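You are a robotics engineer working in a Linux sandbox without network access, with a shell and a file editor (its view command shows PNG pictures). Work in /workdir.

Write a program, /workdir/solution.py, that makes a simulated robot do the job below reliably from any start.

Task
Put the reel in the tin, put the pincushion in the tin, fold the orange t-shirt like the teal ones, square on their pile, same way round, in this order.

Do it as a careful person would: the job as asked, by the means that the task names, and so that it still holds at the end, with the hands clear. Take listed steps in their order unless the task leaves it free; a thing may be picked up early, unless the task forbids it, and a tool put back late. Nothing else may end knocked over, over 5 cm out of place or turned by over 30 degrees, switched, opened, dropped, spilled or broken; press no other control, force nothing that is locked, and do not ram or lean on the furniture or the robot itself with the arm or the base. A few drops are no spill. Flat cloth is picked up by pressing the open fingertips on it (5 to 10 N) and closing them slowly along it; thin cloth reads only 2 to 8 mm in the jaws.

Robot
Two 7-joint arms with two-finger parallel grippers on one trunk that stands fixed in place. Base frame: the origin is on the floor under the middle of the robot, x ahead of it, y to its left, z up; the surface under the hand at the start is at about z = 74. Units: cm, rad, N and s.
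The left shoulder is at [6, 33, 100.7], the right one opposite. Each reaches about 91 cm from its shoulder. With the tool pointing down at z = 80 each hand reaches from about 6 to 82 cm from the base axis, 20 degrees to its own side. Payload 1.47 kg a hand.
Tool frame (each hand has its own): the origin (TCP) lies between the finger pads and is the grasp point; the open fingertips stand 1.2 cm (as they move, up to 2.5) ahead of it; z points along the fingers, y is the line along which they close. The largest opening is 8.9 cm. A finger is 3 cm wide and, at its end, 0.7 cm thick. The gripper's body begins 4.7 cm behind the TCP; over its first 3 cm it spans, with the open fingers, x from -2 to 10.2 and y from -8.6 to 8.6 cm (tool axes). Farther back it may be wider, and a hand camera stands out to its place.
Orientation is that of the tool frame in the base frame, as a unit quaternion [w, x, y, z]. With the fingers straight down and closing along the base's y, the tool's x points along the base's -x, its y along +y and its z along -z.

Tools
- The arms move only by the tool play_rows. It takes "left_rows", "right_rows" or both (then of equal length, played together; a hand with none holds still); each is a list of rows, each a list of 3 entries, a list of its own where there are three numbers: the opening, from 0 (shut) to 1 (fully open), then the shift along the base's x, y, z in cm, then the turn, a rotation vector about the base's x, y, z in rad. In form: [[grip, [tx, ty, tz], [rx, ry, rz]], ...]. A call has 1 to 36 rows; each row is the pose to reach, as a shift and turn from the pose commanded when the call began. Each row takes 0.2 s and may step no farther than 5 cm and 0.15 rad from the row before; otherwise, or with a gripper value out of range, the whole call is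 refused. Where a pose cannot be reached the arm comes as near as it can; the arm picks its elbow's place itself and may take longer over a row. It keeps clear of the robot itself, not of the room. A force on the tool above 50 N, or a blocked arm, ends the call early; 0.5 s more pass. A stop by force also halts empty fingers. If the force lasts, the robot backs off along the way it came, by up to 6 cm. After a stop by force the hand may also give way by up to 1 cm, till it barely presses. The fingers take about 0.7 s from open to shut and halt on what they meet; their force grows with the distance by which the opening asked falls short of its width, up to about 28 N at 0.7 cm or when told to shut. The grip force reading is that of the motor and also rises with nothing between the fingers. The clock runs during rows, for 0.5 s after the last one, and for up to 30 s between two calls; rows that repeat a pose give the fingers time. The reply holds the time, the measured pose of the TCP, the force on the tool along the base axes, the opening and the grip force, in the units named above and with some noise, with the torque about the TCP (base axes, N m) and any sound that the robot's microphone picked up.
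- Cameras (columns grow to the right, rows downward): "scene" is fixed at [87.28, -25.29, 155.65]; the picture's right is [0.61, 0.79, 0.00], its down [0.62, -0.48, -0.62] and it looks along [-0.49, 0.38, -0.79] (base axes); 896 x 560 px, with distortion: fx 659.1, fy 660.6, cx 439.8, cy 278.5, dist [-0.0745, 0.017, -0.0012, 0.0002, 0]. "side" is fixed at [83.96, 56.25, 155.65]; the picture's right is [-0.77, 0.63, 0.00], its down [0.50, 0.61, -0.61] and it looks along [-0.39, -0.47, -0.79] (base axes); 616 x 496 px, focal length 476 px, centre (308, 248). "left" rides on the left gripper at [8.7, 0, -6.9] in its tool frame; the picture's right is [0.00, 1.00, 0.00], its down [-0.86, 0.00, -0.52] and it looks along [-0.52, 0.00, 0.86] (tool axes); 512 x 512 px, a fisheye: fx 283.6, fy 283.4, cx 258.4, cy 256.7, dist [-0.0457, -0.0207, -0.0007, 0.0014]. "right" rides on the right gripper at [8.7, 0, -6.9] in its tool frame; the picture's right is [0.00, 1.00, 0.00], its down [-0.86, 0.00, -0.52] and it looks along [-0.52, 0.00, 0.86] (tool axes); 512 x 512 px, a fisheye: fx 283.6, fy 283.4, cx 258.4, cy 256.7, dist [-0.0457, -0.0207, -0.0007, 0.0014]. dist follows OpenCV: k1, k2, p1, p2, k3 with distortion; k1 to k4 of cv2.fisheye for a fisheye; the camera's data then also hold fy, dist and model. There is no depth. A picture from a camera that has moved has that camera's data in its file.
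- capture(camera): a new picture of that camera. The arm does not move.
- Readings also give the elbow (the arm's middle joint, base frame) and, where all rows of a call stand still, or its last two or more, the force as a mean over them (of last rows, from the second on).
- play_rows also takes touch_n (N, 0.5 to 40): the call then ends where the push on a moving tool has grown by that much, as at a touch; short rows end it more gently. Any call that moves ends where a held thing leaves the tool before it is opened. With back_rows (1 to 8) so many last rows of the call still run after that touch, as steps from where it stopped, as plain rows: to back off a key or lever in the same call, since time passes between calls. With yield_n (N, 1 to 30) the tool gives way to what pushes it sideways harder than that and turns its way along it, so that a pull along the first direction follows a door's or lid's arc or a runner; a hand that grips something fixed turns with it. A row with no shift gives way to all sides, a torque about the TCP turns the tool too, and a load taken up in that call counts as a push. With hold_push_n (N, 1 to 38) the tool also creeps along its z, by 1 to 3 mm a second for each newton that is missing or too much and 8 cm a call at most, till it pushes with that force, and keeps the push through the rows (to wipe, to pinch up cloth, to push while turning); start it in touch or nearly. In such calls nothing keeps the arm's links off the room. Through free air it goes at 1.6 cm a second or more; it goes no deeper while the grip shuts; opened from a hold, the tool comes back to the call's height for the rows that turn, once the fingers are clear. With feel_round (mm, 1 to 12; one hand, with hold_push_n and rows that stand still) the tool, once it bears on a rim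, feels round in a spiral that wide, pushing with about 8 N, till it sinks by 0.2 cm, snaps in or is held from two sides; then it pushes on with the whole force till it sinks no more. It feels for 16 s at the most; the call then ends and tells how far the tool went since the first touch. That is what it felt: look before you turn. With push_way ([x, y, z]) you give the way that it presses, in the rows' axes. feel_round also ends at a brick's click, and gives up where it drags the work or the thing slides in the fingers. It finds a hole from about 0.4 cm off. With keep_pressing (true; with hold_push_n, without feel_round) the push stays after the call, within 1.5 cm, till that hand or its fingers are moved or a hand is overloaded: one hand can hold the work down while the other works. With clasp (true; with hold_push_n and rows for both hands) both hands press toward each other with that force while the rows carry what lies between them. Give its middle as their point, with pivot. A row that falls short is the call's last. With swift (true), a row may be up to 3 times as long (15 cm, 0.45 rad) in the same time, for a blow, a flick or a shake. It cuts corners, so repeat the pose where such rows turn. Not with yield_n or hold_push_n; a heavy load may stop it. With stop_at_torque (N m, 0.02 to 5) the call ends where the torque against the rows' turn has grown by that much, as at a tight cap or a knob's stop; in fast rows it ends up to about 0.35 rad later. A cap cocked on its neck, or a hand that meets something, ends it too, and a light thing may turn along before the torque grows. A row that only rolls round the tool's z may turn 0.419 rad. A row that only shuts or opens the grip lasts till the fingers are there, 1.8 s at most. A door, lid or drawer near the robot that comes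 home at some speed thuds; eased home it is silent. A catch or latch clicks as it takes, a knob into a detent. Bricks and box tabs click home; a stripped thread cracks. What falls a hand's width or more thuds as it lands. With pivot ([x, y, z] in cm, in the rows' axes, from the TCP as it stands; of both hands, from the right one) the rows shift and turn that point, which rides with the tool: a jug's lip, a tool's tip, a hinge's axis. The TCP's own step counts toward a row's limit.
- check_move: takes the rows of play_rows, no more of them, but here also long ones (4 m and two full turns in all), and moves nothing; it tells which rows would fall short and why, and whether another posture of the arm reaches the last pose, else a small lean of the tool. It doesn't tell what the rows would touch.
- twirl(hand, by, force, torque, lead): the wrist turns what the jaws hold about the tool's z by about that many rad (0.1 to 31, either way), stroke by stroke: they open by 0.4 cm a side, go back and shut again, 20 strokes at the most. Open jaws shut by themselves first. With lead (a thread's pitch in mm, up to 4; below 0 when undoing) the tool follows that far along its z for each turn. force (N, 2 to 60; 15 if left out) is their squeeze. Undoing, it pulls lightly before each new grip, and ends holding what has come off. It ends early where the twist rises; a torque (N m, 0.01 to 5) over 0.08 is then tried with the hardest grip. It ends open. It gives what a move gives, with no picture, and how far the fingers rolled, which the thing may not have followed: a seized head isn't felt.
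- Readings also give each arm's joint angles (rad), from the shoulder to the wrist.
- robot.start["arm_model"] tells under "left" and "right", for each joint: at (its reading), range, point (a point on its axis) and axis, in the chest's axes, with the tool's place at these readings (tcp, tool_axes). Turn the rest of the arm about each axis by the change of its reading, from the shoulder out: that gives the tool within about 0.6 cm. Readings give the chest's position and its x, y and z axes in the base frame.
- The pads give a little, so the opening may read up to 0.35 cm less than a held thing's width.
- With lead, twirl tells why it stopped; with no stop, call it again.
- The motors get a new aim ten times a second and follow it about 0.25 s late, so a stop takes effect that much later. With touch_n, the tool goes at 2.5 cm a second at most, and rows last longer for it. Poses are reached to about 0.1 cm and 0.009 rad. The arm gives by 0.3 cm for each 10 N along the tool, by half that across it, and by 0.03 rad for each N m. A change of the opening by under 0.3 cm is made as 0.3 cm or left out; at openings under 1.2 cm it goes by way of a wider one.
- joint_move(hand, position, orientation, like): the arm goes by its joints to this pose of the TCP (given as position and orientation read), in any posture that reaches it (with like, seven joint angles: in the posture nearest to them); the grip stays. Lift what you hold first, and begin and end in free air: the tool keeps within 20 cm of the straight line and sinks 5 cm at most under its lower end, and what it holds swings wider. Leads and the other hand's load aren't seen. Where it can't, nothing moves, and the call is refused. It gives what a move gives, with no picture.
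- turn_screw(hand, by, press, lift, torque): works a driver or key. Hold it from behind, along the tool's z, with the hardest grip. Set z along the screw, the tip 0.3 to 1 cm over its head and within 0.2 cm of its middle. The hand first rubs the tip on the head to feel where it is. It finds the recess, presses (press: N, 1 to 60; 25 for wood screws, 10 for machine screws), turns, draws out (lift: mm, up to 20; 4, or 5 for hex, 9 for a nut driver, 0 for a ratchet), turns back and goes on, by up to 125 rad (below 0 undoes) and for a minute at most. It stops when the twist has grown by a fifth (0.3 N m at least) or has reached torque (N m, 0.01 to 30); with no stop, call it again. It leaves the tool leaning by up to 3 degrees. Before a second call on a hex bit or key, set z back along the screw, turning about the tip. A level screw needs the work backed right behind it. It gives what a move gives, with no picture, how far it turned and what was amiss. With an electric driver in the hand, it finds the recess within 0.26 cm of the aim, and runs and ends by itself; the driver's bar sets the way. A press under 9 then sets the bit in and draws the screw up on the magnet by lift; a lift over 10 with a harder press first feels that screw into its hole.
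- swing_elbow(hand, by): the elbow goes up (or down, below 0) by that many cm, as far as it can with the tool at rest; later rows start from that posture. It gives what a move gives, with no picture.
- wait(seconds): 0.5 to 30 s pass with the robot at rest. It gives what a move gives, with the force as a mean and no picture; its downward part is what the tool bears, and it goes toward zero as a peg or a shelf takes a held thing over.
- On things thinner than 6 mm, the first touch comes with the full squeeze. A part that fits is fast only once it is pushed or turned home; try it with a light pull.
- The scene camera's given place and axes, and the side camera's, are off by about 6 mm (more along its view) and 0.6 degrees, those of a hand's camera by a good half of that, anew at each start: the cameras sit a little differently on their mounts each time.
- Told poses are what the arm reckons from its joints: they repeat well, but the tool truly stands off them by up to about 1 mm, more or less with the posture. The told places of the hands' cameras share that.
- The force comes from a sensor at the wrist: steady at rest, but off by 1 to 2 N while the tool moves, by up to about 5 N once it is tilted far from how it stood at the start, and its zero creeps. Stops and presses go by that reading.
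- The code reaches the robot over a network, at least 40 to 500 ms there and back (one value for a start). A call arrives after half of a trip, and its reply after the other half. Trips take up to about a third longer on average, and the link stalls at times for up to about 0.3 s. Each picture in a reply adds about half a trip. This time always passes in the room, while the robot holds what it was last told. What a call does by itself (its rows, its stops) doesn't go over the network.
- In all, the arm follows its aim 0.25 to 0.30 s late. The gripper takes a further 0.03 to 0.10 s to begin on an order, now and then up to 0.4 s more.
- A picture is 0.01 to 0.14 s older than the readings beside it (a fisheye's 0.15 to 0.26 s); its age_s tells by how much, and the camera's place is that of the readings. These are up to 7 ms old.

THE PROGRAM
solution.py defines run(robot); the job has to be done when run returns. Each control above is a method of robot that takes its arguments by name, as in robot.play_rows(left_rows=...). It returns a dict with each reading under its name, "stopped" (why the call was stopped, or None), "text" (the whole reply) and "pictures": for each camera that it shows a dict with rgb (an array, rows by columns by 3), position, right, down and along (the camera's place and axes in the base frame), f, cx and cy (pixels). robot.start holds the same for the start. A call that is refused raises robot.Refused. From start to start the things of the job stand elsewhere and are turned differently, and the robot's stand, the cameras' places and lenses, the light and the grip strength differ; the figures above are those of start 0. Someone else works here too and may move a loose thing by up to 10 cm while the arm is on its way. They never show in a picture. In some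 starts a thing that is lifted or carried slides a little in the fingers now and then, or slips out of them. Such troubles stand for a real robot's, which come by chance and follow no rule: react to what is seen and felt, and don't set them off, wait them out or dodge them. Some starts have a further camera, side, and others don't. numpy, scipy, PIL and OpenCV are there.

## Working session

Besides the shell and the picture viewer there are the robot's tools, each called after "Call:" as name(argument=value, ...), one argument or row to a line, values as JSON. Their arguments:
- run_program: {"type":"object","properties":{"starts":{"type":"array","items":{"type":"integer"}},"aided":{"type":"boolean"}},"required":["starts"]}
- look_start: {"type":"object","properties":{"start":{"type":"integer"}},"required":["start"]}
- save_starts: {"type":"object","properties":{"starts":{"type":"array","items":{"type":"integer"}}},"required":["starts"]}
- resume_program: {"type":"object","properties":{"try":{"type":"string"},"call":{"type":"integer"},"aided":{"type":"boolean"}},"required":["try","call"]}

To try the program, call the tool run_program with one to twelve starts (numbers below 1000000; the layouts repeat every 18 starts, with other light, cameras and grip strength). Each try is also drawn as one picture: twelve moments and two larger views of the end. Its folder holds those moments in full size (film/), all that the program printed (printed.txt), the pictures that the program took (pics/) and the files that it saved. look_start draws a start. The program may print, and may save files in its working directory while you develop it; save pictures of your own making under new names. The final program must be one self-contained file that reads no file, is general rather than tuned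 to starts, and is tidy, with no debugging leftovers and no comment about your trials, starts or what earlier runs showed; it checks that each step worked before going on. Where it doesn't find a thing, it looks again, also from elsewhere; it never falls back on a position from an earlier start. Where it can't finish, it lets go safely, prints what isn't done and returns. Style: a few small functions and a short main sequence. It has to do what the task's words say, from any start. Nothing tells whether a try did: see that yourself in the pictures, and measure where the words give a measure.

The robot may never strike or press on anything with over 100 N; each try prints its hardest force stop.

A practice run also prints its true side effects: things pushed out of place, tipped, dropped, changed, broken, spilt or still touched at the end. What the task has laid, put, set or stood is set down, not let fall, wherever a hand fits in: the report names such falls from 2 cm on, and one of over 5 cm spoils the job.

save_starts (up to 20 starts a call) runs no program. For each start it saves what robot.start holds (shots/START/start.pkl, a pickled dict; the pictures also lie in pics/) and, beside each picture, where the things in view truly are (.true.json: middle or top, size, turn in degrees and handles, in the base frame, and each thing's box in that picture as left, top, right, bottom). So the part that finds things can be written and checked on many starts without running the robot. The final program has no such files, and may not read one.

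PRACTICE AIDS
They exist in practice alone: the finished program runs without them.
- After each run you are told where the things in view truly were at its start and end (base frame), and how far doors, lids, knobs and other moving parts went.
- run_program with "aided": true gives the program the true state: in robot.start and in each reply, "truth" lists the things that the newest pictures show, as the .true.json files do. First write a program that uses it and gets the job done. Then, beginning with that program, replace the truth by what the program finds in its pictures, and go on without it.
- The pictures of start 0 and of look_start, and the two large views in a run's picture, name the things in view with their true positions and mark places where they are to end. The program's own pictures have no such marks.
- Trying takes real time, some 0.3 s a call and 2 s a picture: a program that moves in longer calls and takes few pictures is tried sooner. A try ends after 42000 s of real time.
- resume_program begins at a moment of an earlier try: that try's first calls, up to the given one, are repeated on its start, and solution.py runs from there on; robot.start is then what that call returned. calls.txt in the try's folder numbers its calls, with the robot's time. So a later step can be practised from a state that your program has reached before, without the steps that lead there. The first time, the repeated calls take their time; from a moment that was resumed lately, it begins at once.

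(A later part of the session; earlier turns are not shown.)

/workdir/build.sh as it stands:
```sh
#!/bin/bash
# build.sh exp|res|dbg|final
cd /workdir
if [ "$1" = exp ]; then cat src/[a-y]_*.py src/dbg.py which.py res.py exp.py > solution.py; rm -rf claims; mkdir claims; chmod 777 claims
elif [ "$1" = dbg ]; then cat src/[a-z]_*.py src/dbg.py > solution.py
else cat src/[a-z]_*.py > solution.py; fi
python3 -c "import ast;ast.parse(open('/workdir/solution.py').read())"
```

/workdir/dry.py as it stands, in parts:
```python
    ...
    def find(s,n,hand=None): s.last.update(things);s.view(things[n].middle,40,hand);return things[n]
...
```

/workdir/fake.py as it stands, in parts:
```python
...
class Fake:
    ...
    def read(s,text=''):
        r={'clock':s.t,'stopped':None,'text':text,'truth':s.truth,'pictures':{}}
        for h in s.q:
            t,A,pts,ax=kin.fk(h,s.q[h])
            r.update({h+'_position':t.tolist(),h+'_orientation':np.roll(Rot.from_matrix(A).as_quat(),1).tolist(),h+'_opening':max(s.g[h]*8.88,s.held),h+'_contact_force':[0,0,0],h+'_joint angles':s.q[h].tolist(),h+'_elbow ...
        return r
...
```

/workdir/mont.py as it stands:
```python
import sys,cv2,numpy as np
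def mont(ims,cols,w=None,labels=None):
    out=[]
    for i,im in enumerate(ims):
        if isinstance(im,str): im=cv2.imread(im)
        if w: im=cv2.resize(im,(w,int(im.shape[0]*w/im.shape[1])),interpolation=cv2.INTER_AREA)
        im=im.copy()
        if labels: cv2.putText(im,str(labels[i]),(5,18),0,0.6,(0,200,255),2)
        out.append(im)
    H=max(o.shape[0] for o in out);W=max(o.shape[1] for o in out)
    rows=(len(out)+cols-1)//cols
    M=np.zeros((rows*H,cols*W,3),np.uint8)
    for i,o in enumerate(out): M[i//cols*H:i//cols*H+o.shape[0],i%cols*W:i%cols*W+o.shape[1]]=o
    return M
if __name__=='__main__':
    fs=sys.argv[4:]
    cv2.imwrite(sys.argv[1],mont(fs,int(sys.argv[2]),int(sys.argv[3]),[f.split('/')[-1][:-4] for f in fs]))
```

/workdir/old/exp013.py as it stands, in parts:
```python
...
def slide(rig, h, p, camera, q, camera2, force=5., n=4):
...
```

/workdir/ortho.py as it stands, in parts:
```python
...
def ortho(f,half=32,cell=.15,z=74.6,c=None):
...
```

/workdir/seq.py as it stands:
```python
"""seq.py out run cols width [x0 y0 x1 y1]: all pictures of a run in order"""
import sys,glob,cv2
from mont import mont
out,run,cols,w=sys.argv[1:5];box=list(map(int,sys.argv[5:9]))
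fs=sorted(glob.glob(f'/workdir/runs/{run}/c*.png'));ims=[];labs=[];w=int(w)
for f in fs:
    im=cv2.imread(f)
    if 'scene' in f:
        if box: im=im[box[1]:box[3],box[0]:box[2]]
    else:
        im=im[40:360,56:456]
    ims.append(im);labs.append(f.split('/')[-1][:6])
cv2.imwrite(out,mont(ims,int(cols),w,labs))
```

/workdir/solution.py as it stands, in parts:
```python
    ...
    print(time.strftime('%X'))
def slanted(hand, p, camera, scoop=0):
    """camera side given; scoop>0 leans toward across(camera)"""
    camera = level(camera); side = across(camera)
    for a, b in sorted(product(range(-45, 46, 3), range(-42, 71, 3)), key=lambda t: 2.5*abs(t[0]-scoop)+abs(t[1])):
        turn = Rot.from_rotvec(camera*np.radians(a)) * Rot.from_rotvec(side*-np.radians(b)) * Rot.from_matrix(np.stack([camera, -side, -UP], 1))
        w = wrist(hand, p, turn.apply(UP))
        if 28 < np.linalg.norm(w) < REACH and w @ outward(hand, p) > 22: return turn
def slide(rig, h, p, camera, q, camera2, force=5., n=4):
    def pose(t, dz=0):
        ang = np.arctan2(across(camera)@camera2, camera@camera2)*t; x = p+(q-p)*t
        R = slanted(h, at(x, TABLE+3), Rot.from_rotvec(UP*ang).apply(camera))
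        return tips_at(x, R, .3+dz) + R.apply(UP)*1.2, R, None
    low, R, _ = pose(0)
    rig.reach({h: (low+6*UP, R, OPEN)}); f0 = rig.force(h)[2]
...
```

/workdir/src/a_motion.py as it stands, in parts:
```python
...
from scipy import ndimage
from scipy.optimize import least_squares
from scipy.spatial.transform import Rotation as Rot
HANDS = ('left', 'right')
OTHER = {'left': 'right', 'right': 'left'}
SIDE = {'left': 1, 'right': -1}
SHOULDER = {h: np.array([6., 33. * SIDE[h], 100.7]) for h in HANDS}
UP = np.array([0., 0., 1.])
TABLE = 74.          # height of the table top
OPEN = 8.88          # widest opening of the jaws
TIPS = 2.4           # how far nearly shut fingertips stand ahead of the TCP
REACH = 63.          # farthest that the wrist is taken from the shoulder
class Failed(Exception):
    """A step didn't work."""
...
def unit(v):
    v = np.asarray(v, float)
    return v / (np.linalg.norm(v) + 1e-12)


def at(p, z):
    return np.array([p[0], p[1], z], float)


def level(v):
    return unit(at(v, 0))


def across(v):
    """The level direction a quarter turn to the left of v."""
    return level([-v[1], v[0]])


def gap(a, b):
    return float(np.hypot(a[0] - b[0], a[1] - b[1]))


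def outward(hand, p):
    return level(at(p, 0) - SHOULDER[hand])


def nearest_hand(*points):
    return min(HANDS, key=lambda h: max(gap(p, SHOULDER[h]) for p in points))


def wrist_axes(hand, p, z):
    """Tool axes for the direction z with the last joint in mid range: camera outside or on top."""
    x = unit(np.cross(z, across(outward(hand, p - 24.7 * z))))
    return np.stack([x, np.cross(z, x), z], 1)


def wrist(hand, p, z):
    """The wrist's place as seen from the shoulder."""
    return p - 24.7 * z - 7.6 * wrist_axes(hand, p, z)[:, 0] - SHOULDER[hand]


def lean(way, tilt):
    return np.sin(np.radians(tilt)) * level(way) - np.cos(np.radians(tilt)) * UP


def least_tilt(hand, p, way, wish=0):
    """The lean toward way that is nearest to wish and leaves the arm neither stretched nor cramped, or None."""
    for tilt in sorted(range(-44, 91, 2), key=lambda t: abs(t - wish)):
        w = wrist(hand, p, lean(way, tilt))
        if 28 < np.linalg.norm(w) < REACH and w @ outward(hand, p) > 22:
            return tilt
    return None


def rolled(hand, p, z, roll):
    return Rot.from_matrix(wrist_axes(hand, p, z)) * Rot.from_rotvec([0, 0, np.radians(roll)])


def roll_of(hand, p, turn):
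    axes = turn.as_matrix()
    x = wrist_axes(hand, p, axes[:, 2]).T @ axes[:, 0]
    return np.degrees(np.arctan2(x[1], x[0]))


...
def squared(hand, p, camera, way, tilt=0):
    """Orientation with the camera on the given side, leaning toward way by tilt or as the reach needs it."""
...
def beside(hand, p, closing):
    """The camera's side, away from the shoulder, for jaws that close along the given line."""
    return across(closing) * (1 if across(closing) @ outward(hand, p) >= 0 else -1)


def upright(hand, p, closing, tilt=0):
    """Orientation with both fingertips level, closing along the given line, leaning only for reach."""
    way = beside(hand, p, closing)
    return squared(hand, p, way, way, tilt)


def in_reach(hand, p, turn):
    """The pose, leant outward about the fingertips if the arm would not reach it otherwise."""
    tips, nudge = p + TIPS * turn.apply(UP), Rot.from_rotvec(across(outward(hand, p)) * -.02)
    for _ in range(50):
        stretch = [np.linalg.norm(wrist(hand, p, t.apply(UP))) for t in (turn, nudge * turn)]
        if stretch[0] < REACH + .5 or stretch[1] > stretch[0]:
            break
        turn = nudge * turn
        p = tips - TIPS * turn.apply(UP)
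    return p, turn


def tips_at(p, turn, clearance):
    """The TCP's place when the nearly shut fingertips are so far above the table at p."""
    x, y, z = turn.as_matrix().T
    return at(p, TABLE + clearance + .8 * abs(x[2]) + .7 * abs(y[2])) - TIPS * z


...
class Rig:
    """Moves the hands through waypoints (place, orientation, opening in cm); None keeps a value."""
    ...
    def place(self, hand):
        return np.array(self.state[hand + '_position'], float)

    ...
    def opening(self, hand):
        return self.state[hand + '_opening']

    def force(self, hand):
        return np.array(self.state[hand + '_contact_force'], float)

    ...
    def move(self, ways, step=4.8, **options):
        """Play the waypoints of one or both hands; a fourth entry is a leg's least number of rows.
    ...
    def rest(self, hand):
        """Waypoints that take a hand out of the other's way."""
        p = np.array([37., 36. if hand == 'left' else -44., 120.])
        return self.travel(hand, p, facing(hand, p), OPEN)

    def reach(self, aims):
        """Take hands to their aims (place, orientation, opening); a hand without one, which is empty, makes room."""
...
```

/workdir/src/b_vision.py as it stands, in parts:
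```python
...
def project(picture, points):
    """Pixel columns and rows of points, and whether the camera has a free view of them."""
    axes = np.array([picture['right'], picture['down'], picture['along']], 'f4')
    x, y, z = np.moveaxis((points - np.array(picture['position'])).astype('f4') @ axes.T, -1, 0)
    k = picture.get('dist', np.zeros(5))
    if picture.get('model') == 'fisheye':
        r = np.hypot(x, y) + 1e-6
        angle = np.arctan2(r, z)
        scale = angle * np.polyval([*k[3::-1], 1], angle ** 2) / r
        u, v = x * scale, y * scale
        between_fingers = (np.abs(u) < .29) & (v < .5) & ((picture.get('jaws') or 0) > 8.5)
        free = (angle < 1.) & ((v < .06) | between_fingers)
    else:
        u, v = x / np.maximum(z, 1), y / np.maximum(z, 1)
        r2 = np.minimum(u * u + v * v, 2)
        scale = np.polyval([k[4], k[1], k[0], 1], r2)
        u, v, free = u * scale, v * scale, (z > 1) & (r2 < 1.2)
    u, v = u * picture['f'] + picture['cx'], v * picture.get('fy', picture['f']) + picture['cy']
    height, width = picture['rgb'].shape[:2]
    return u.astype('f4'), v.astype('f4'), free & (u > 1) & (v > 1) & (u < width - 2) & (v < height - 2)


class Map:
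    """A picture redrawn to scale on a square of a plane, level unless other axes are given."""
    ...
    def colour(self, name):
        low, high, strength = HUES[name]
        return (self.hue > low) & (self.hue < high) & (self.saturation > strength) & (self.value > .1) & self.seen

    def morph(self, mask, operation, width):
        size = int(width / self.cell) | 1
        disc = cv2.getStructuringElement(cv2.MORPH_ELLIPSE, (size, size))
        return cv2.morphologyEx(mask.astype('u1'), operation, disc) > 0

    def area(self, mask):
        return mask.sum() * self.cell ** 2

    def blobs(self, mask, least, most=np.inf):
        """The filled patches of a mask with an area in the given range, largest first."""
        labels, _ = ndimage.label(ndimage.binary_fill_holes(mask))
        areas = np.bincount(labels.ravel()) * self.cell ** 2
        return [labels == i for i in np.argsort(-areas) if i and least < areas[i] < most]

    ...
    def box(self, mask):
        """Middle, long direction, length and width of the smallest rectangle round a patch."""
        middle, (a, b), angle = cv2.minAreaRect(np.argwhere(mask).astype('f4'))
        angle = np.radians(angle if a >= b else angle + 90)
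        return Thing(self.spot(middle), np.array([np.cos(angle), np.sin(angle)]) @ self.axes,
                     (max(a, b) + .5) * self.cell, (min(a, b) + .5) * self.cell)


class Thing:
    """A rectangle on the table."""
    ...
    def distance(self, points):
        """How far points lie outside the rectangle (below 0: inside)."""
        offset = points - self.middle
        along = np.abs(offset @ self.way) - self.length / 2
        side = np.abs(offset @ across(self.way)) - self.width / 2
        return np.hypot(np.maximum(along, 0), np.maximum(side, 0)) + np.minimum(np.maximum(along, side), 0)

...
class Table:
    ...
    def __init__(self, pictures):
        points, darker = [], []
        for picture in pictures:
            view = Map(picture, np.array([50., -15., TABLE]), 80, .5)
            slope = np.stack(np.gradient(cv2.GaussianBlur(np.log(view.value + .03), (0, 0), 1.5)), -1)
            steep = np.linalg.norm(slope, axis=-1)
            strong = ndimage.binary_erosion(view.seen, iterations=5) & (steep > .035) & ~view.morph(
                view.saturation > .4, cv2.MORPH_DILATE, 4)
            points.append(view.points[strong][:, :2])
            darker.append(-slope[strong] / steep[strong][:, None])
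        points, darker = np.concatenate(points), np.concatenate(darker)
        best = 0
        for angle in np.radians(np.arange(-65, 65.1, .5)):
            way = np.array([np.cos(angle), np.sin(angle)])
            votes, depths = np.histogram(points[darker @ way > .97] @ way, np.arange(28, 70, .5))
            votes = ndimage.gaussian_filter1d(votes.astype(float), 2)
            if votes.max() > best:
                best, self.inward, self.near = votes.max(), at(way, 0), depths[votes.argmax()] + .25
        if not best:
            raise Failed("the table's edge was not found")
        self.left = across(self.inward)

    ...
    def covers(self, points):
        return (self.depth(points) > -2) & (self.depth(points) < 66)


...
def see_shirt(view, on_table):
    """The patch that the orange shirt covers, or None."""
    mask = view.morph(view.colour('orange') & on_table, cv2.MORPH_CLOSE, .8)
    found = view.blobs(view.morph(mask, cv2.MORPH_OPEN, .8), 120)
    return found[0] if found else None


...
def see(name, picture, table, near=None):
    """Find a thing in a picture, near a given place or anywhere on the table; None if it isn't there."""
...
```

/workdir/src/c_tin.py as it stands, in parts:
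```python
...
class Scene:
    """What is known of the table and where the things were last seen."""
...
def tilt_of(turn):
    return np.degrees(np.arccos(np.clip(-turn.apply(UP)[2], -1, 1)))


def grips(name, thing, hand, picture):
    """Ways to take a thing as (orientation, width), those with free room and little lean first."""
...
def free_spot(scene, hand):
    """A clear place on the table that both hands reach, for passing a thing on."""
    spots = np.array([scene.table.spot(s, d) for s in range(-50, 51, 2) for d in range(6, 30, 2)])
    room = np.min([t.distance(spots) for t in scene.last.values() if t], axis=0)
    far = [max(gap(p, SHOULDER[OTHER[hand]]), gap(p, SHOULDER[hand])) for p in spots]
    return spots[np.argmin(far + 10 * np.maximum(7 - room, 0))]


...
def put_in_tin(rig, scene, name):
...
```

```bash
cd /workdir && grep -vE "^#" runs/013_start7/log.txt | cut -c1-220 | grep -v TEXT | head -30; python3 seq.py view/a.png 013_start7 5 380 130 200 630 560
```

```text
variant 0 1798616223.5808854
flap 0.84
STRIP [[-6.6, 7.2], [-8.8, 9.7], [-9.5, 10.2], [-9.6, 9.9]] [[1.7, -2.6], [2.0, 3.2], [33.6, -3.2], [35.2, -0.7]]
slide dz 0.22636363636364365 [ 0.5 -0.2  1.4]
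slide end [-0.9 -0.7  3.2]
grip at {'left': np.float64(39.8), 'right': np.float64(40.8)} fold 20.199999999999996
cross True [0.28, 0.53]
BUNDLE [68.7 13.3 74. ] [0.98 0.17 0.  ] size 23.4 22.0 fill 0.82
goal [79.  11.1 77.1] [ 0.94 -0.34  0.  ]
slide dz 0.40272727272727593 [ 0.  -0.1  2.3]
slide end [-1.3  0.2  3.9]
BUNDLE [78.8 11.5 74. ] [ 0.96 -0.27  0.  ] size 23.3 22.1 fill 0.81
press [ 0.  -0.5  1.2] -0.2022796777006448
bundle grip 0.39 [-0.4 -1.5  3.8] 22.14252244828431
teal [([69.1, -16.2], -110.0), ([69.6, -16.9], -113.0)]
o 0.36
teal [([68.8, -17.2], -106.0), ([69.6, -17.1], -113.0)]
o 0.36
teal [([68.8, -17.5], -106.0), ([69.5, -17.4], -112.0)]
o 0.36
END [ 68.7 -14.8  74. ] [ 0.96 -0.3   0.  ] size 21.9 20.6 fill 0.76
pile [ 69.1 -16.2  77.1] [ 0.94 -0.34  0.  ]
teal [([68.8, -17.5], -106.0), ([69.5, -17.4], -112.0)]
```

View /workdir/view/a.png

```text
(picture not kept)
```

```bash
cd /workdir
cp exp.py old/exp013.py; python3 - <<'E'
import cv2,numpy as np
from ortho import *
fs=['runs/013_start7/'+f for f in('c009_left.png','c023_right.png','c032_right.png','c046_right.png')]+['runs/012_start7/c017_right.png']
ims=[ortho(f,25,.13) for f in fs]
ims.append(cv2.imread('runs/013_start7/c047_scene.png')[260:480,110:330])
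cv2.imwrite('view/a.png',mont(ims,3,520,list('abcdef')))
E
cat ortho.py
```

```text
"""ortho.py out cols half cell file... : top-down redraw of hand pictures with truth marks"""
import sys,cv2,json,numpy as np
from mont import mont
G={};exec(open('/workdir/src/a_motion.py').read()+open('/workdir/src/b_vision.py').read(),G)
def load(f):
    m=json.load(open(f[:-4]+'.json'));m['rgb']=cv2.imread(f);return m
def ortho(f,half=32,cell=.15,z=74.6,c=None):
    m=load(f);T=m.get('truth')
    if c is None:
        c=np.array(m['position'])+np.array(m['along'])*(m['position'][2]-74)/max(-m['along'][2],.3)
        if T and T['neck'][2]>70:c=np.mean(T['own_corners']+[T['neck']],0)
    v=G['Map'](m,G['at'](c,z),half,cell,rows=(-1,0,0),columns=(0,-1,0));im=v.rgb.copy()
    if T:
        for k,p in enumerate(T['own_corners']+[T['neck']]):
            i=((np.array(p)-v.origin)@v.axes.T/v.cell).astype(int);cv2.putText(im,'0123N'[k],(int(i[1])-4,int(i[0])+4),0,.45,(255,255,255),1)
    return im
if __name__=='__main__':
    fs=sys.argv[5:]
    cv2.imwrite(sys.argv[1],mont([ortho(f,float(sys.argv[3]),float(sys.argv[4])) for f in fs],int(sys.argv[2]),None,[f.split('/')[-2][9:]+' '+f.split('/')[-1][:4] for f in fs]))
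```

View /workdir/view/a.png

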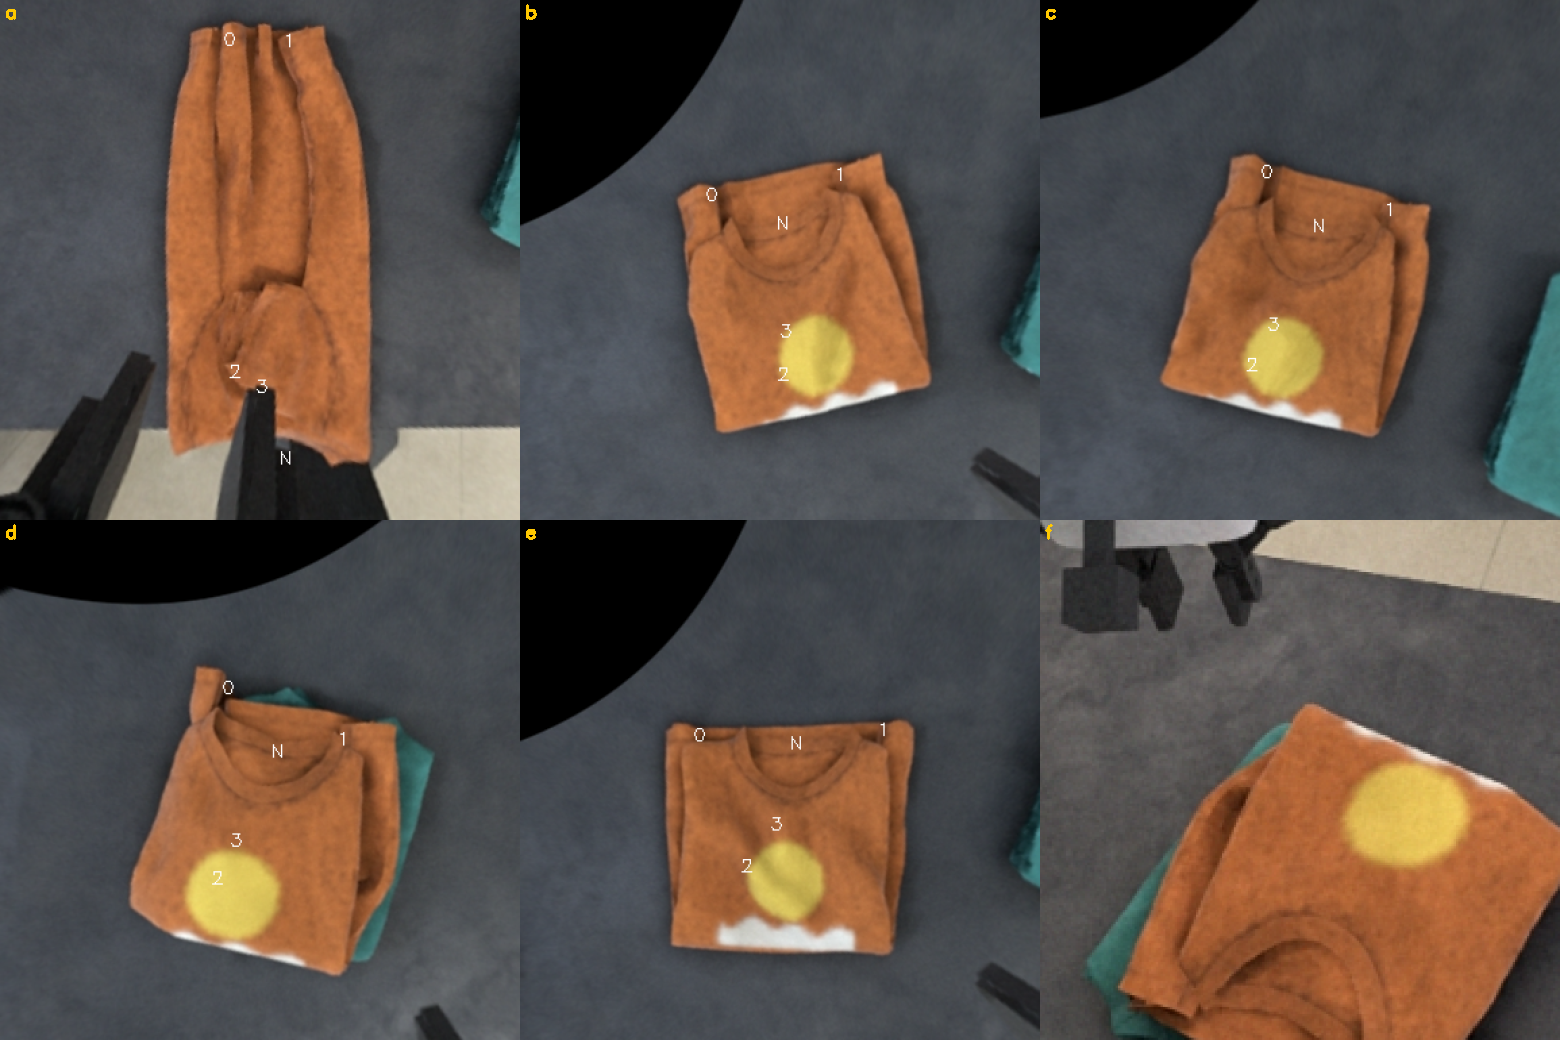

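```bash
cd /workdir && cp -r src old/src013 && python3 - <<'E'
import re
s=open('src/a_motion.py').read()
s=s.replace('''def gap(a, b):''','''def turned(v, degrees):
    return Rot.from_rotvec(UP * np.radians(degrees)).apply(v)


def angle(a, b):
    """By how many degrees the level direction b lies to the left of a."""
    return np.degrees(np.arctan2(across(a) @ b, level(a) @ b))


def gap(a, b):''')
s=s.replace('''def least_tilt(hand, p, way, wish=0):
    """The lean toward way that is nearest to wish and leaves the arm neither stretched nor cramped, or None."""
    for tilt in sorted(range(-44, 91, 2), key=lambda t: abs(t - wish)):
        w = wrist(hand, p, lean(way, tilt))
        if 28 < np.linalg.norm(w) < REACH and w @ outward(hand, p) > 22:
            return tilt
    return None
''','''def at_ease(hand, p, z):
    """Whether the arm is neither stretched nor cramped with the tool at p, pointing along z."""
    w = wrist(hand, p, z)
    return 28 < np.linalg.norm(w) < REACH and w @ outward(hand, p) > 22


def least_tilt(hand, p, way, wish=0):
    """The lean toward way that is nearest to wish and leaves the arm at ease, or None."""
    tilts = sorted(range(-44, 91, 2), key=lambda t: abs(t - wish))
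    return next((tilt for tilt in tilts if at_ease(hand, p, lean(way, tilt))), None)
''')
s=s.replace('''def in_reach(hand, p, turn):''','''def slanted(hand, p, camera, scoop=0):
    """Orientation with the camera on the given side and the tool pointing to its left by about scoop, or None."""
    camera, side = level(camera), across(camera)
    for slope, tilt in sorted(product(range(-60, 61, 3), range(-24, 71, 3)), key=lambda t: 2.5 * abs(t[0] - scoop) + abs(t[1])):
        down = lean(side, slope)
        z = np.cos(np.radians(tilt)) * down + np.sin(np.radians(tilt)) * camera
        if at_ease(hand, p, z):
            y = np.cross(down, camera)
            return Rot.from_matrix(np.stack([np.cross(y, z), y, z], 1))
    return None


def in_reach(hand, p, turn):''')
s=s.replace('''    return at(p, TABLE + clearance + .8 * abs(x[2]) + .7 * abs(y[2])) - TIPS * z
''','''    knuckles = .6 + 5.8 * abs(y[2]) - 7 * abs(z[2])
    return at(p, TABLE + max(clearance + .8 * abs(x[2]) + .7 * abs(y[2]), knuckles)) - TIPS * z


def carrying(hand, p, clearance, camera):
    """A waypoint with the fingertips so far above p, or as near as they get, and the camera on the given side."""
    way = outward(hand, p)
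    for back in range(40):
        turn = squared(hand, at(p - back * way, TABLE + clearance + TIPS), camera, way)
        if turn is not None:
            return tips_at(p - back * way, turn, clearance), turn, None
    raise Failed('a place is out of reach')


def touching(hand, p, clearance, camera, scoop=0):
    """Like carrying, but with both fingertips level, or the left-pointing slope given by scoop, where reach allows."""
    turn = slanted(hand, at(p, TABLE + clearance + TIPS), camera, scoop)
    return carrying(hand, p, clearance, camera) if turn is None else (tips_at(p, turn, clearance), turn, None)
''')
s=s.replace('''def wrist_axes(''','''def handiest(*points):
    """The hand that is least stretched or cramped at the points."""
    return min(HANDS, key=lambda h: max(abs(gap(p, SHOULDER[h]) - 55) for p in points))


def wrist_axes(''')
open('src/a_motion.py','w').write(s)
s=open('src/b_vision.py').read()
s=s.replace("angle = np.arctan2(r, z)\n        scale = angle * np.polyval([*k[3::-1], 1], angle ** 2) / r","theta = np.arctan2(r, z)\n        scale = theta * np.polyval([*k[3::-1], 1], theta ** 2) / r").replace("free = (angle < 1.)","free = (theta < 1.)")
s=s.replace('''        middle, (a, b), angle = cv2.minAreaRect(np.argwhere(mask).astype('f4'))
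        angle = np.radians(angle if a >= b else angle + 90)
        return Thing(self.spot(middle), np.array([np.cos(angle), np.sin(angle)]) @ self.axes,''','''        middle, (a, b), turn = cv2.minAreaRect(np.argwhere(mask).astype('f4'))
        turn = np.radians(turn if a >= b else turn + 90)
        return Thing(self.spot(middle), np.array([np.cos(turn), np.sin(turn)]) @ self.axes,''')
s=s.replace('''        for angle in np.radians(np.arange(-65, 65.1, .5)):
            way = np.array([np.cos(angle), np.sin(angle)])''','''        for turn in np.radians(np.arange(-65, 65.1, .5)):
            way = np.array([np.cos(turn), np.sin(turn)])''')
open('src/b_vision.py','w').write(s)
E
cat > src/d_shape.py <<'E'


# ---------------------------------------------------------------- the shirt's shape and the room it needs

# halves of outlines, as (how far from the hem, how far from the middle line)
FLAT = np.array([(0, 16), (25.5, 16), (24.5, 20), (31.5, 25), (38.5, 14.5), (43, 7), (41, 4), (40.5, 0)])
LANE = np.array([(-1, 18), (21, 18), (23, 19.5), (30, 25.5), (37, 25.5), (45, 12)])    # what a lay sweeps
WIDE_LANE = np.array([(-1, 18), (8, 18), (10, 23.5), (30, 25.5), (45, 25.5)])          # with the hem landing aside
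STRIP = np.array([(-1, 11), (47, 11)])                                                 # with the sides folded in
HEM_DEPTH = 40.     # how far from the table's edge the hem lies for folding


class Frame:
    """A place on the table with a direction; for the shirt, the middle of its hem and the way to its collar."""

    def __init__(self, origin, way):
        self.origin, self.way, self.left = at(origin, TABLE), level(way), across(way)

    def spot(self, along, side=0):
        return self.origin + along * self.way + side * self.left

    def local(self, points):
        return (points - self.origin) @ np.array([self.way, self.left]).T

    def moved(self, along):
        return Frame(self.spot(along), self.way)

    def reversed(self):
        return Frame(self.origin, -self.way)

    def toward(self, other, share):
        return Frame(self.origin + (other.origin - self.origin) * share, turned(self.way, angle(self.way, other.way) * share))


def outside(half, points):
    """How far points (along, side) lie outside the outline that has the given half."""
    outline = np.concatenate([half, half[::-1] * (1, -1)]).astype('f4')
    return -np.array([cv2.pointPolygonTest(outline, (float(a), float(b)), True) for a, b in points])


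def fit(half, rim, frame):
    """The frame near the given one in which the outline fits the rim's points best."""
    def moved(x):
        way = turned(frame.way, 3 * x[2])
        return Frame(frame.spot(20) + at(x, 0) - 20 * way, way)

    x = np.ones(3) * .1
    for scale in (2., .5):
        x = least_squares(lambda x: outside(half, moved(x - 10).local(rim)), x + 10, loss='cauchy', f_scale=scale,
                          diff_step=.01, max_nfev=15).x - 10
    return moved(x)


def rectangle(cloth, way):
    """The rectangle that fits the cloth's hull, with its direction near the given one."""
    frame = Frame(cloth.mean(0), way)
    hull = cv2.convexHull(frame.local(cloth).astype('f4'))[:, 0]
    edges = (np.roll(hull, -1, 0) - hull) @ [1, 1j]
    frame = Frame(frame.origin, turned(way, np.angle(np.abs(edges) @ np.exp(4j * np.angle(edges)), deg=True) / 4))
    m = cv2.moments(cv2.convexHull(frame.local(cloth).astype('f4')))
    return Thing(frame.spot(m['m10'] / m['m00'], m['m01'] / m['m00']), frame.way,
                 np.sqrt(12 * m['mu20'] / m['m00']), np.sqrt(12 * m['mu02'] / m['m00']))


def extent(frame, cloth, direction, offset, band=.8):
    """How far the cloth reaches along a direction from the frame's origin, on the line at offset to its left."""
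    q = Frame(frame.origin, direction).local(cloth)
    return q[np.abs(q[:, 1] - offset) < band, 0].max(initial=-np.inf)


def look_at_shirt(scene, target, hand=None, height=48, lift=.4):
    """Points of the cloth that lies on the table, and of its free rim."""
    view = Map(scene.view(target, height, hand), at(target, TABLE + lift), 44, .2)
    depth = scene.table.depth(view.points)
    mask = see_shirt(view, (depth > -3) & (depth < 66) & (scene.last['tin'].distance(view.points) > 0))
    if mask is None:
        raise Failed('the shirt is not where it was laid')
    scene.last['shirt'] = view.box(mask)
    rim = mask & ~ndimage.binary_erosion(mask) & ndimage.binary_erosion(view.seen, iterations=3) & (depth > 1)
    return view.points[mask], view.points[rim][::3]


def room(frame, half, thing):
    return outside(half, frame.local(thing.outline())).min()


def radius(p):
    return min(gap(p, SHOULDER[hand]) for hand in HANDS)


def stretch(frame, along, apart):
    """How far the farther hand is from its shoulder when both hold the shirt so far from its hem and so far apart."""
    return max(gap(frame.spot(along, -SIDE[hand] * apart / 2), SHOULDER[hand]) for hand in HANDS)


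def shortfall(lane):
    """By how much the two hands fall short of laying the hem at the lane's end."""
    return next((short for short in range(30) if stretch(lane, 2 + short, 26) < 85.5), 30)


def choose_lanes(scene):
    """Where the shirt is first laid, hem away from the robot, and where it is then laid flat for folding.

    Both are the same unless one hand hardly reaches onto the table; then the second runs along the table's edge.
    """
    table, tin, pile = scene.table, scene.last['tin'], scene.last['pile']

    def cost(frame, effort):
        return 9 * max(2 - room(frame, LANE, pile), 0) + .25 * max(1 - room(frame, WIDE_LANE, tin), 0) + effort

    start = pile.middle @ table.left
    first = min((Frame(table.spot(start + s, HEM_DEPTH), -table.inward) for s in range(15, 60)),
                key=lambda f: cost(f, .3 * stretch(f, 2, 26) + 3 * max(stretch(f, 20, 44) - 86, 0)))
    if shortfall(first) < 14:
        return first, first
    way = -table.left * SIDE[OTHER[nearest_hand(first.origin)]]
    return first, min((Frame(table.spot(start + s, d), way) for s in range(45, 75) for d in range(20, 27)),
                      key=lambda f: cost(f, 3 * max(stretch(f, 2, 26) - 82, stretch(f, 38, 26) - 87, 0) - table.depth(f.origin)))


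def slide_tin(rig, scene, goal):
    """Take the tin by its rim and slide it to the goal."""
    tin = scene.last['tin']
    hand, shift = nearest_hand(tin.middle, goal), at(goal - tin.middle, 0)
    walls = [(tin.middle + sign * (size / 2 - .4) * normal, normal, dislike) for sign in (1, -1)
             for normal, size, dislike in ((across(tin.way), tin.width, 0), (tin.way, tin.length, 25))]
    rated = []
    for p, normal, dislike in walls:
        turn = upright(hand, at(max(p, p + shift, key=lambda p: gap(p, SHOULDER[hand])), TABLE + 8), normal)
        if turn is not None:
            rated.append((dislike + tilt_of(turn), tips_at(p, turn, 1.5), turn))
    if not rated:
        return
    _, p, turn = min(rated, key=lambda r: r[0])
    rig.reach({hand: (p + 7 * UP, turn, 2.6)})
    rig.move({hand: (p + 3 * UP, None, None)})
    rig.move({hand: (p, None, None)}, step=1.5, touch_n=6)
    if rig.place(hand)[2] < p[2] + .8:
        rig.move({hand: [(None, None, 0), (p + shift, None, None), (None, None, 2.6)]}, step=1.5)
    rig.move({hand: (rig.place(hand) + 8 * UP, None, None)}, step=2.5)
    tin.middle = tin.middle + shift


def clear_lanes(rig, scene, first, lane):
    """Slide the tin out of the shirt's way if it is in it."""
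    def clearance(shift):
        moved = Thing(tin.middle + shift, tin.way, tin.length, tin.width)
        return min(room(first, WIDE_LANE, moved), room(lane, LANE, moved))

    for _ in range(3):
        tin = scene.find('tin')
        if clearance(0) > 0:
            return
        shifts = [scene.table.left * s + scene.table.inward * d for s in range(22) for d in range(0, 17, 2)]
        slide_tin(rig, scene, tin.middle + min(shifts, key=lambda s: np.linalg.norm(s) + 9 * max(1.2 - clearance(s), 0)
                                               + max(radius(tin.middle + s) - 74, 0)))


def return_tin(rig, scene, home):
    for _ in range(4):
        if gap(scene.find('tin').middle, home) < 1.5:
            return
        slide_tin(rig, scene, home)
    raise Failed('the tin is not back in its place')
E
cat > src/e_air.py <<'E'


# ---------------------------------------------------------------- holding cloth

def has_cloth(rig, *hands):
    return all(.1 < rig.opening(hand) < 1.8 for hand in hands)


def pinch(rig, grips, depth, scoop=0):
    """Gather an edge of the cloth with one or both hands; grips gives each (edge point, inward way, camera's side).

    The inner finger pins the cloth so far from its edge while the outer one, lower by the scoop, sweeps up to it.
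    """
    width, starts, ends = depth + 1.9, {}, {}
    for hand, (edge, inward, camera) in grips.items():
        p, turn, _ = touching(hand, edge + depth * inward, -.05, camera, scoop * np.sign(across(camera) @ inward))
        ends[hand] = p + UP * width / 2 * abs(turn.apply([0, 1, 0])[2])
        starts[hand] = ends[hand] - inward * width / 2, turn
    rig.reach({hand: (p + 5 * UP, turn, width) for hand, (p, turn) in starts.items()})
    free = {hand: rig.force(hand)[2] for hand in grips}
    rig.move({hand: (p, None, None, 3) for hand, (p, _) in starts.items()})
    closing = {}
    for hand, (p, _) in starts.items():
        z = rig.place(hand)[2] - np.clip((7 - rig.force(hand)[2] + free[hand]) / 22, -.6, .4)
        closing[hand] = [(at(p, z), None, None), (at(ends[hand], z), None, 0, 3)]
    rig.move(closing)
    if not has_cloth(rig, *grips):
        let_go(rig, {hand: -inward * 2 for hand, (_, inward, _) in grips.items()})
        return False
    return True


def let_go(rig, sweeps, width=3.2):
    """Open the hands, sweep each along its vector so that the gathered edge lies down, and rise."""
    ways = {}
    for hand, sweep in sweeps.items():
        p = rig.place(hand) + UP * width / 2 * abs(rig.turn(hand).apply([0, 1, 0])[2])
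        ways[hand] = [(p, None, width), (p + sweep, None, None, 1 + int(np.linalg.norm(sweep) / 2)), (p + sweep + 9 * UP, None, None)]
    rig.move(ways, step=3.6)


def spread(frame, span, cameras, path):
    """Waypoints for both hands, span apart across the frame, from (along, clearance) pairs."""
    return {hand: [carrying(hand, frame.spot(along, SIDE[hand] * span / 2), clearance, cameras[hand])
                   for along, clearance in path] for hand in HANDS}


# ---------------------------------------------------------------- opening the shirt by its sleeves

HANG = np.array([59., 17., 131.])     # where the left hand holds the shirt up
HANG_WAY = np.array([-.47, .88, 0.])  # where the held tip points then, so that the other sleeve hangs toward the right hand


def find_flap(scene, toward=None):
    """The flap that sticks out farthest from the heap, or toward a given side: its middle and the way it points."""
    heap = scene.find('shirt')
    view = Map(scene.picture, at(heap.middle, TABLE + 1), 36, .2)
    mask = see_shirt(view, scene.table.covers(view.points))
    cloth, blunt = view.points[mask], view.points[view.morph(mask, cv2.MORPH_OPEN, 5 if toward is None else 2.5)]
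    tip = blunt[(np.linalg.norm(blunt - cloth.mean(0), axis=1) if toward is None else blunt @ toward).argmax()]
    flap = cloth[np.linalg.norm(cloth - tip, axis=1) < 6].mean(0)
    return flap, level(unit(tip - flap) + unit(tip - cloth.mean(0)))


def take_flap(rig, p, way):
    """Grip a flap across, with the left hand if it can; returns the hand and whether the tip is on the camera's side."""
    rated = []
    for hand, side, twist in product(HANDS, (1, -1), (0, 15, -15, 30, -30)):
        camera = side * turned(way, twist)
        turn = squared(hand, at(p, TABLE + 6), camera, beside(hand, p, across(camera)))
        if turn is not None:
            strain = tilt_of(turn) + max(abs(roll_of(hand, p, turn)) - 125, 0) + 20 * (side != SIDE[hand])
            rated.append((strain + .8 * abs(twist) + 55 * (hand == 'right'), hand, side, turn))
    if not rated:
        raise Failed('the shirt is out of reach')
    _, hand, side, turn = min(rated, key=lambda r: r[0])
    slant = turn.apply(UP) @ way
    low = tips_at(p + way * (.7 + 2 * max(slant, 0)), turn, .3 - .3 * abs(slant))
    rig.reach({hand: (low + 6 * UP, turn, 5.6)})
    rig.move({hand: [(low, None, None, 3), (None, None, 0)]})
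    return hand, side


def rise(rig, hand):
    """A waypoint that lifts the shirt off the table."""
    here = rig.place(hand)
    return carrying(hand, here - 6 * outward(hand, here), 38, rig.turn(hand).apply([1, 0, 0]) + 1e-3 * outward(hand, here))


def pass_flap(rig, scene, lane, side):
    """Lay the flap that the right hand holds within the left hand's reach, pointing to the table's edge."""
    inward, spot = scene.table.inward, lane.spot(HEM_DEPTH - 8)
    camera = -side * inward
    rig.move({'right': [rise(rig, 'right'), carrying('right', spot + 30 * inward, 42, camera),
                        carrying('right', spot + 5 * inward, 8, camera), carrying('right', spot, .5, camera),
                        (None, None, 5.), carrying('right', spot, 9, camera)]})
    scene.last['shirt'] = Thing(spot + 14 * inward, inward, 36, 18)


def take_sleeve(rig, scene, lane, toward):
    """Get the heap's outermost flap into the left hand; returns whether its tip is on the camera's side."""
    for _ in range(5):
        hand, side = take_flap(rig, *find_flap(scene, toward))
        if not has_cloth(rig, hand):
            let_go(rig, {hand: 0 * UP}, 5.6)
        elif hand == 'left':
            return side
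        else:
            pass_flap(rig, scene, lane, side)
            toward = -scene.table.inward
    raise Failed('the shirt could not be picked up')


def side_look(target, z, back, tilt=58, jaws=OPEN):
    """The right hand's pose at height z that points at the target from so far away."""
    p = at(target - back * outward('right', target), z)
    return p, rolled('right', p, lean(outward('right', p), tilt), 0), jaws


def lowest_ray(picture, top, ahead):
    """The line of sight to the hanging shirt that dips most steeply in the direction ahead, or None."""
    view = Map(picture, top - 42 * UP, 28, .15, rows=-UP, columns=across(ahead))
    found = view.blobs(view.morph(view.colour('orange'), cv2.MORPH_OPEN, .6), 8)
    if not found:
        return None
    cloth = view.points[found[0]]
    low = cloth[cloth[:, 2] < cloth[:, 2].min() + .4]
    return unit(low[np.linalg.norm(low - low[low[:, 2].argmin()], axis=1) < 4].mean(0) - picture['position'])


def lowest_tip(rig, top):
    """The lowest tip of the shirt that hangs from top, from two looks of the right hand side by side; or None."""
    ahead, eyes, rays = turned(outward('right', top), -15), [], []
    p, turn, _ = side_look(top, 92, 14)
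    for shift in (-7, 7):
        rig.move({'right': [(p + shift * across(ahead), turn, OPEN), (None, None, None)]})
        picture = rig.picture('right')
        eyes.append(np.array(picture['position']))
        rays.append(lowest_ray(picture, top, ahead))
        if rays[-1] is None:
            return None
    far = np.linalg.lstsq(np.stack([rays[0], -rays[1]], 1), eyes[1] - eyes[0], rcond=None)[0]
    a, b = (eye + f * ray for eye, f, ray in zip(eyes, far, rays))
    return (a + b) / 2 if np.linalg.norm(a - b) < 2.5 and gap(a, top) < 15 and a[2] > TABLE + 6 else None


def take_other_sleeve(rig, side):
    """Hold the shirt up with the left hand and grip its lowest tip with the right one."""
    top = HANG - 8 * HANG_WAY - 4 * outward('left', HANG)
    turn = squared('left', HANG, side * HANG_WAY, outward('left', HANG))
    rig.move({'left': [rise(rig, 'left'), (HANG, turn, None), (None, None, None, 2)],
              'right': [(None, None, OPEN), side_look(top - 7 * across(outward('right', top)), 92, 17)]})
    for attempt in range(4):
        if not has_cloth(rig, 'left'):
            break
        tip = lowest_tip(rig, top)
        if tip is not None:
            z = tip[2] + 2 + .6 * attempt
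            rig.move({'right': [side_look(tip, z + 1.5, 8, 70, 5.), side_look(tip, z, -.3, 71, 5.), (None, None, 0)]}, step=4)
            if has_cloth(rig, *HANDS):
                return True
            rig.move({'right': [(None, None, 5.), side_look(tip, z, 9, 68)]})
    return False


def open_by_sleeves(rig, scene, lane, toward):
    """Take the shirt by both sleeves and lay it down with its hem flat and away from the robot."""
    table, side = scene.table, take_sleeve(rig, scene, lane, toward)
    if not take_other_sleeve(rig, side):
        rig.move({'right': rig.rest('right')})
        put_down(rig, scene)
        return False
    span = np.linalg.norm(np.subtract(*[rig.place(h) + 1.5 * rig.turn(h).apply(UP) for h in HANDS])) + 3
    frame = Frame(lane.spot(HEM_DEPTH, 2.5), table.inward)
    far = next((d for d in range(31, 0, -1) if stretch(frame.moved(d).reversed(), 0, span) < 88), 0)
    near = np.clip(far - 26, -3, 4)
    rig.move(spread(frame, span, {'left': side * table.left, 'right': table.left},
                    [(far, 37), (far, 28), (near, 14), (near / 2 + 4, 10), (9, 1.5)]), step=4.2)
    let_go(rig, {hand: table.left * SIDE[hand] for hand in HANDS}, 3.5)
    return True


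# ---------------------------------------------------------------- laying it flat by its hem

def hem_corners(cloth, rim, ahead):
    """The ends of the cloth's straight far edge, for the left and the right hand; None if it is no hem."""
    def on_edge(way):
        return np.sum(rim @ way > (cloth @ way).max() - 1.2)

    frame = Frame(cloth.mean(0), max((turned(ahead, a) for a in range(-36, 37, 2)), key=on_edge))
    q = frame.local(cloth)
    far = q[q[:, 0] > q[:, 0].max() - 3.]
    sides = np.sort(far[:, 1])
    run = max(np.split(sides, np.flatnonzero(np.diff(sides) > 1) + 1), key=np.ptp)
    if not 22 < np.ptp(run) < 37:
        return None
    return {hand: frame.spot(extent(frame, cloth, frame.way, end - 2.5 * SIDE[hand]), end)
            for hand, end in (('left', run[-1]), ('right', run[0]))}


def lay_by_hem(rig, corners, now, lane):
    """Lift the shirt by the corners of its hem, so that it hangs open, and lay it collar first in the lane."""
    hem = Frame((corners['left'] + corners['right']) / 2, -across(corners['left'] - corners['right']))
    if not pinch(rig, {h: (corners[h] - 2 * hem.way, -SIDE[h] * hem.left, hem.way) for h in HANDS}, 2.8):
        return False
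    span = min(gap(*corners.values()) - 3.6, 26.4)
    lifted, start = now.moved(38).reversed(), lane.moved(38 + shortfall(lane)).reversed()
    ways = spread(hem, span, dict.fromkeys(HANDS, hem.way), [(-4, 10)])
    for frame in (lifted.toward(start, share) for share in np.linspace(0, 1, 4)):
        for hand, way in spread(frame, span, dict.fromkeys(HANDS, frame.way), [(0, 46)]).items():
            ways[hand] += way
    rig.move(ways, step=4.6)
    rig.move(spread(start, span, dict.fromkeys(HANDS, start.way), [(0, 39), (30, 4), (36, .8)]), step=4)
    let_go(rig, dict.fromkeys(HANDS, 0 * UP), 4.4)
    return True


def slide(rig, here, there):
    """Press the open fingertips on the cloth at one frame's origin and slide it along to the other frame."""
    hand = nearest_hand(here.origin, there.origin)
    far = max(here, there, key=lambda frame: gap(frame.origin, SHOULDER[hand]))
    camera = angle(far.way, outward(hand, far.origin))

    def pose(frame, clearance):
        p, turn, _ = touching(hand, frame.origin, clearance, turned(frame.way, camera))
        return p + 1.2 * turn.apply(UP), turn, OPEN

    rig.reach({hand: pose(here, 6)})
    free = rig.force(hand)[2]
    rig.move({hand: pose(here, 2)})
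    low = pose(here, 0)[0]
    rig.move({hand: (low - .6 * UP, None, None)}, step=.5, touch_n=3)
    clearance = rig.place(hand)[2] - low[2] - (5.5 - rig.force(hand)[2] + free) / 22
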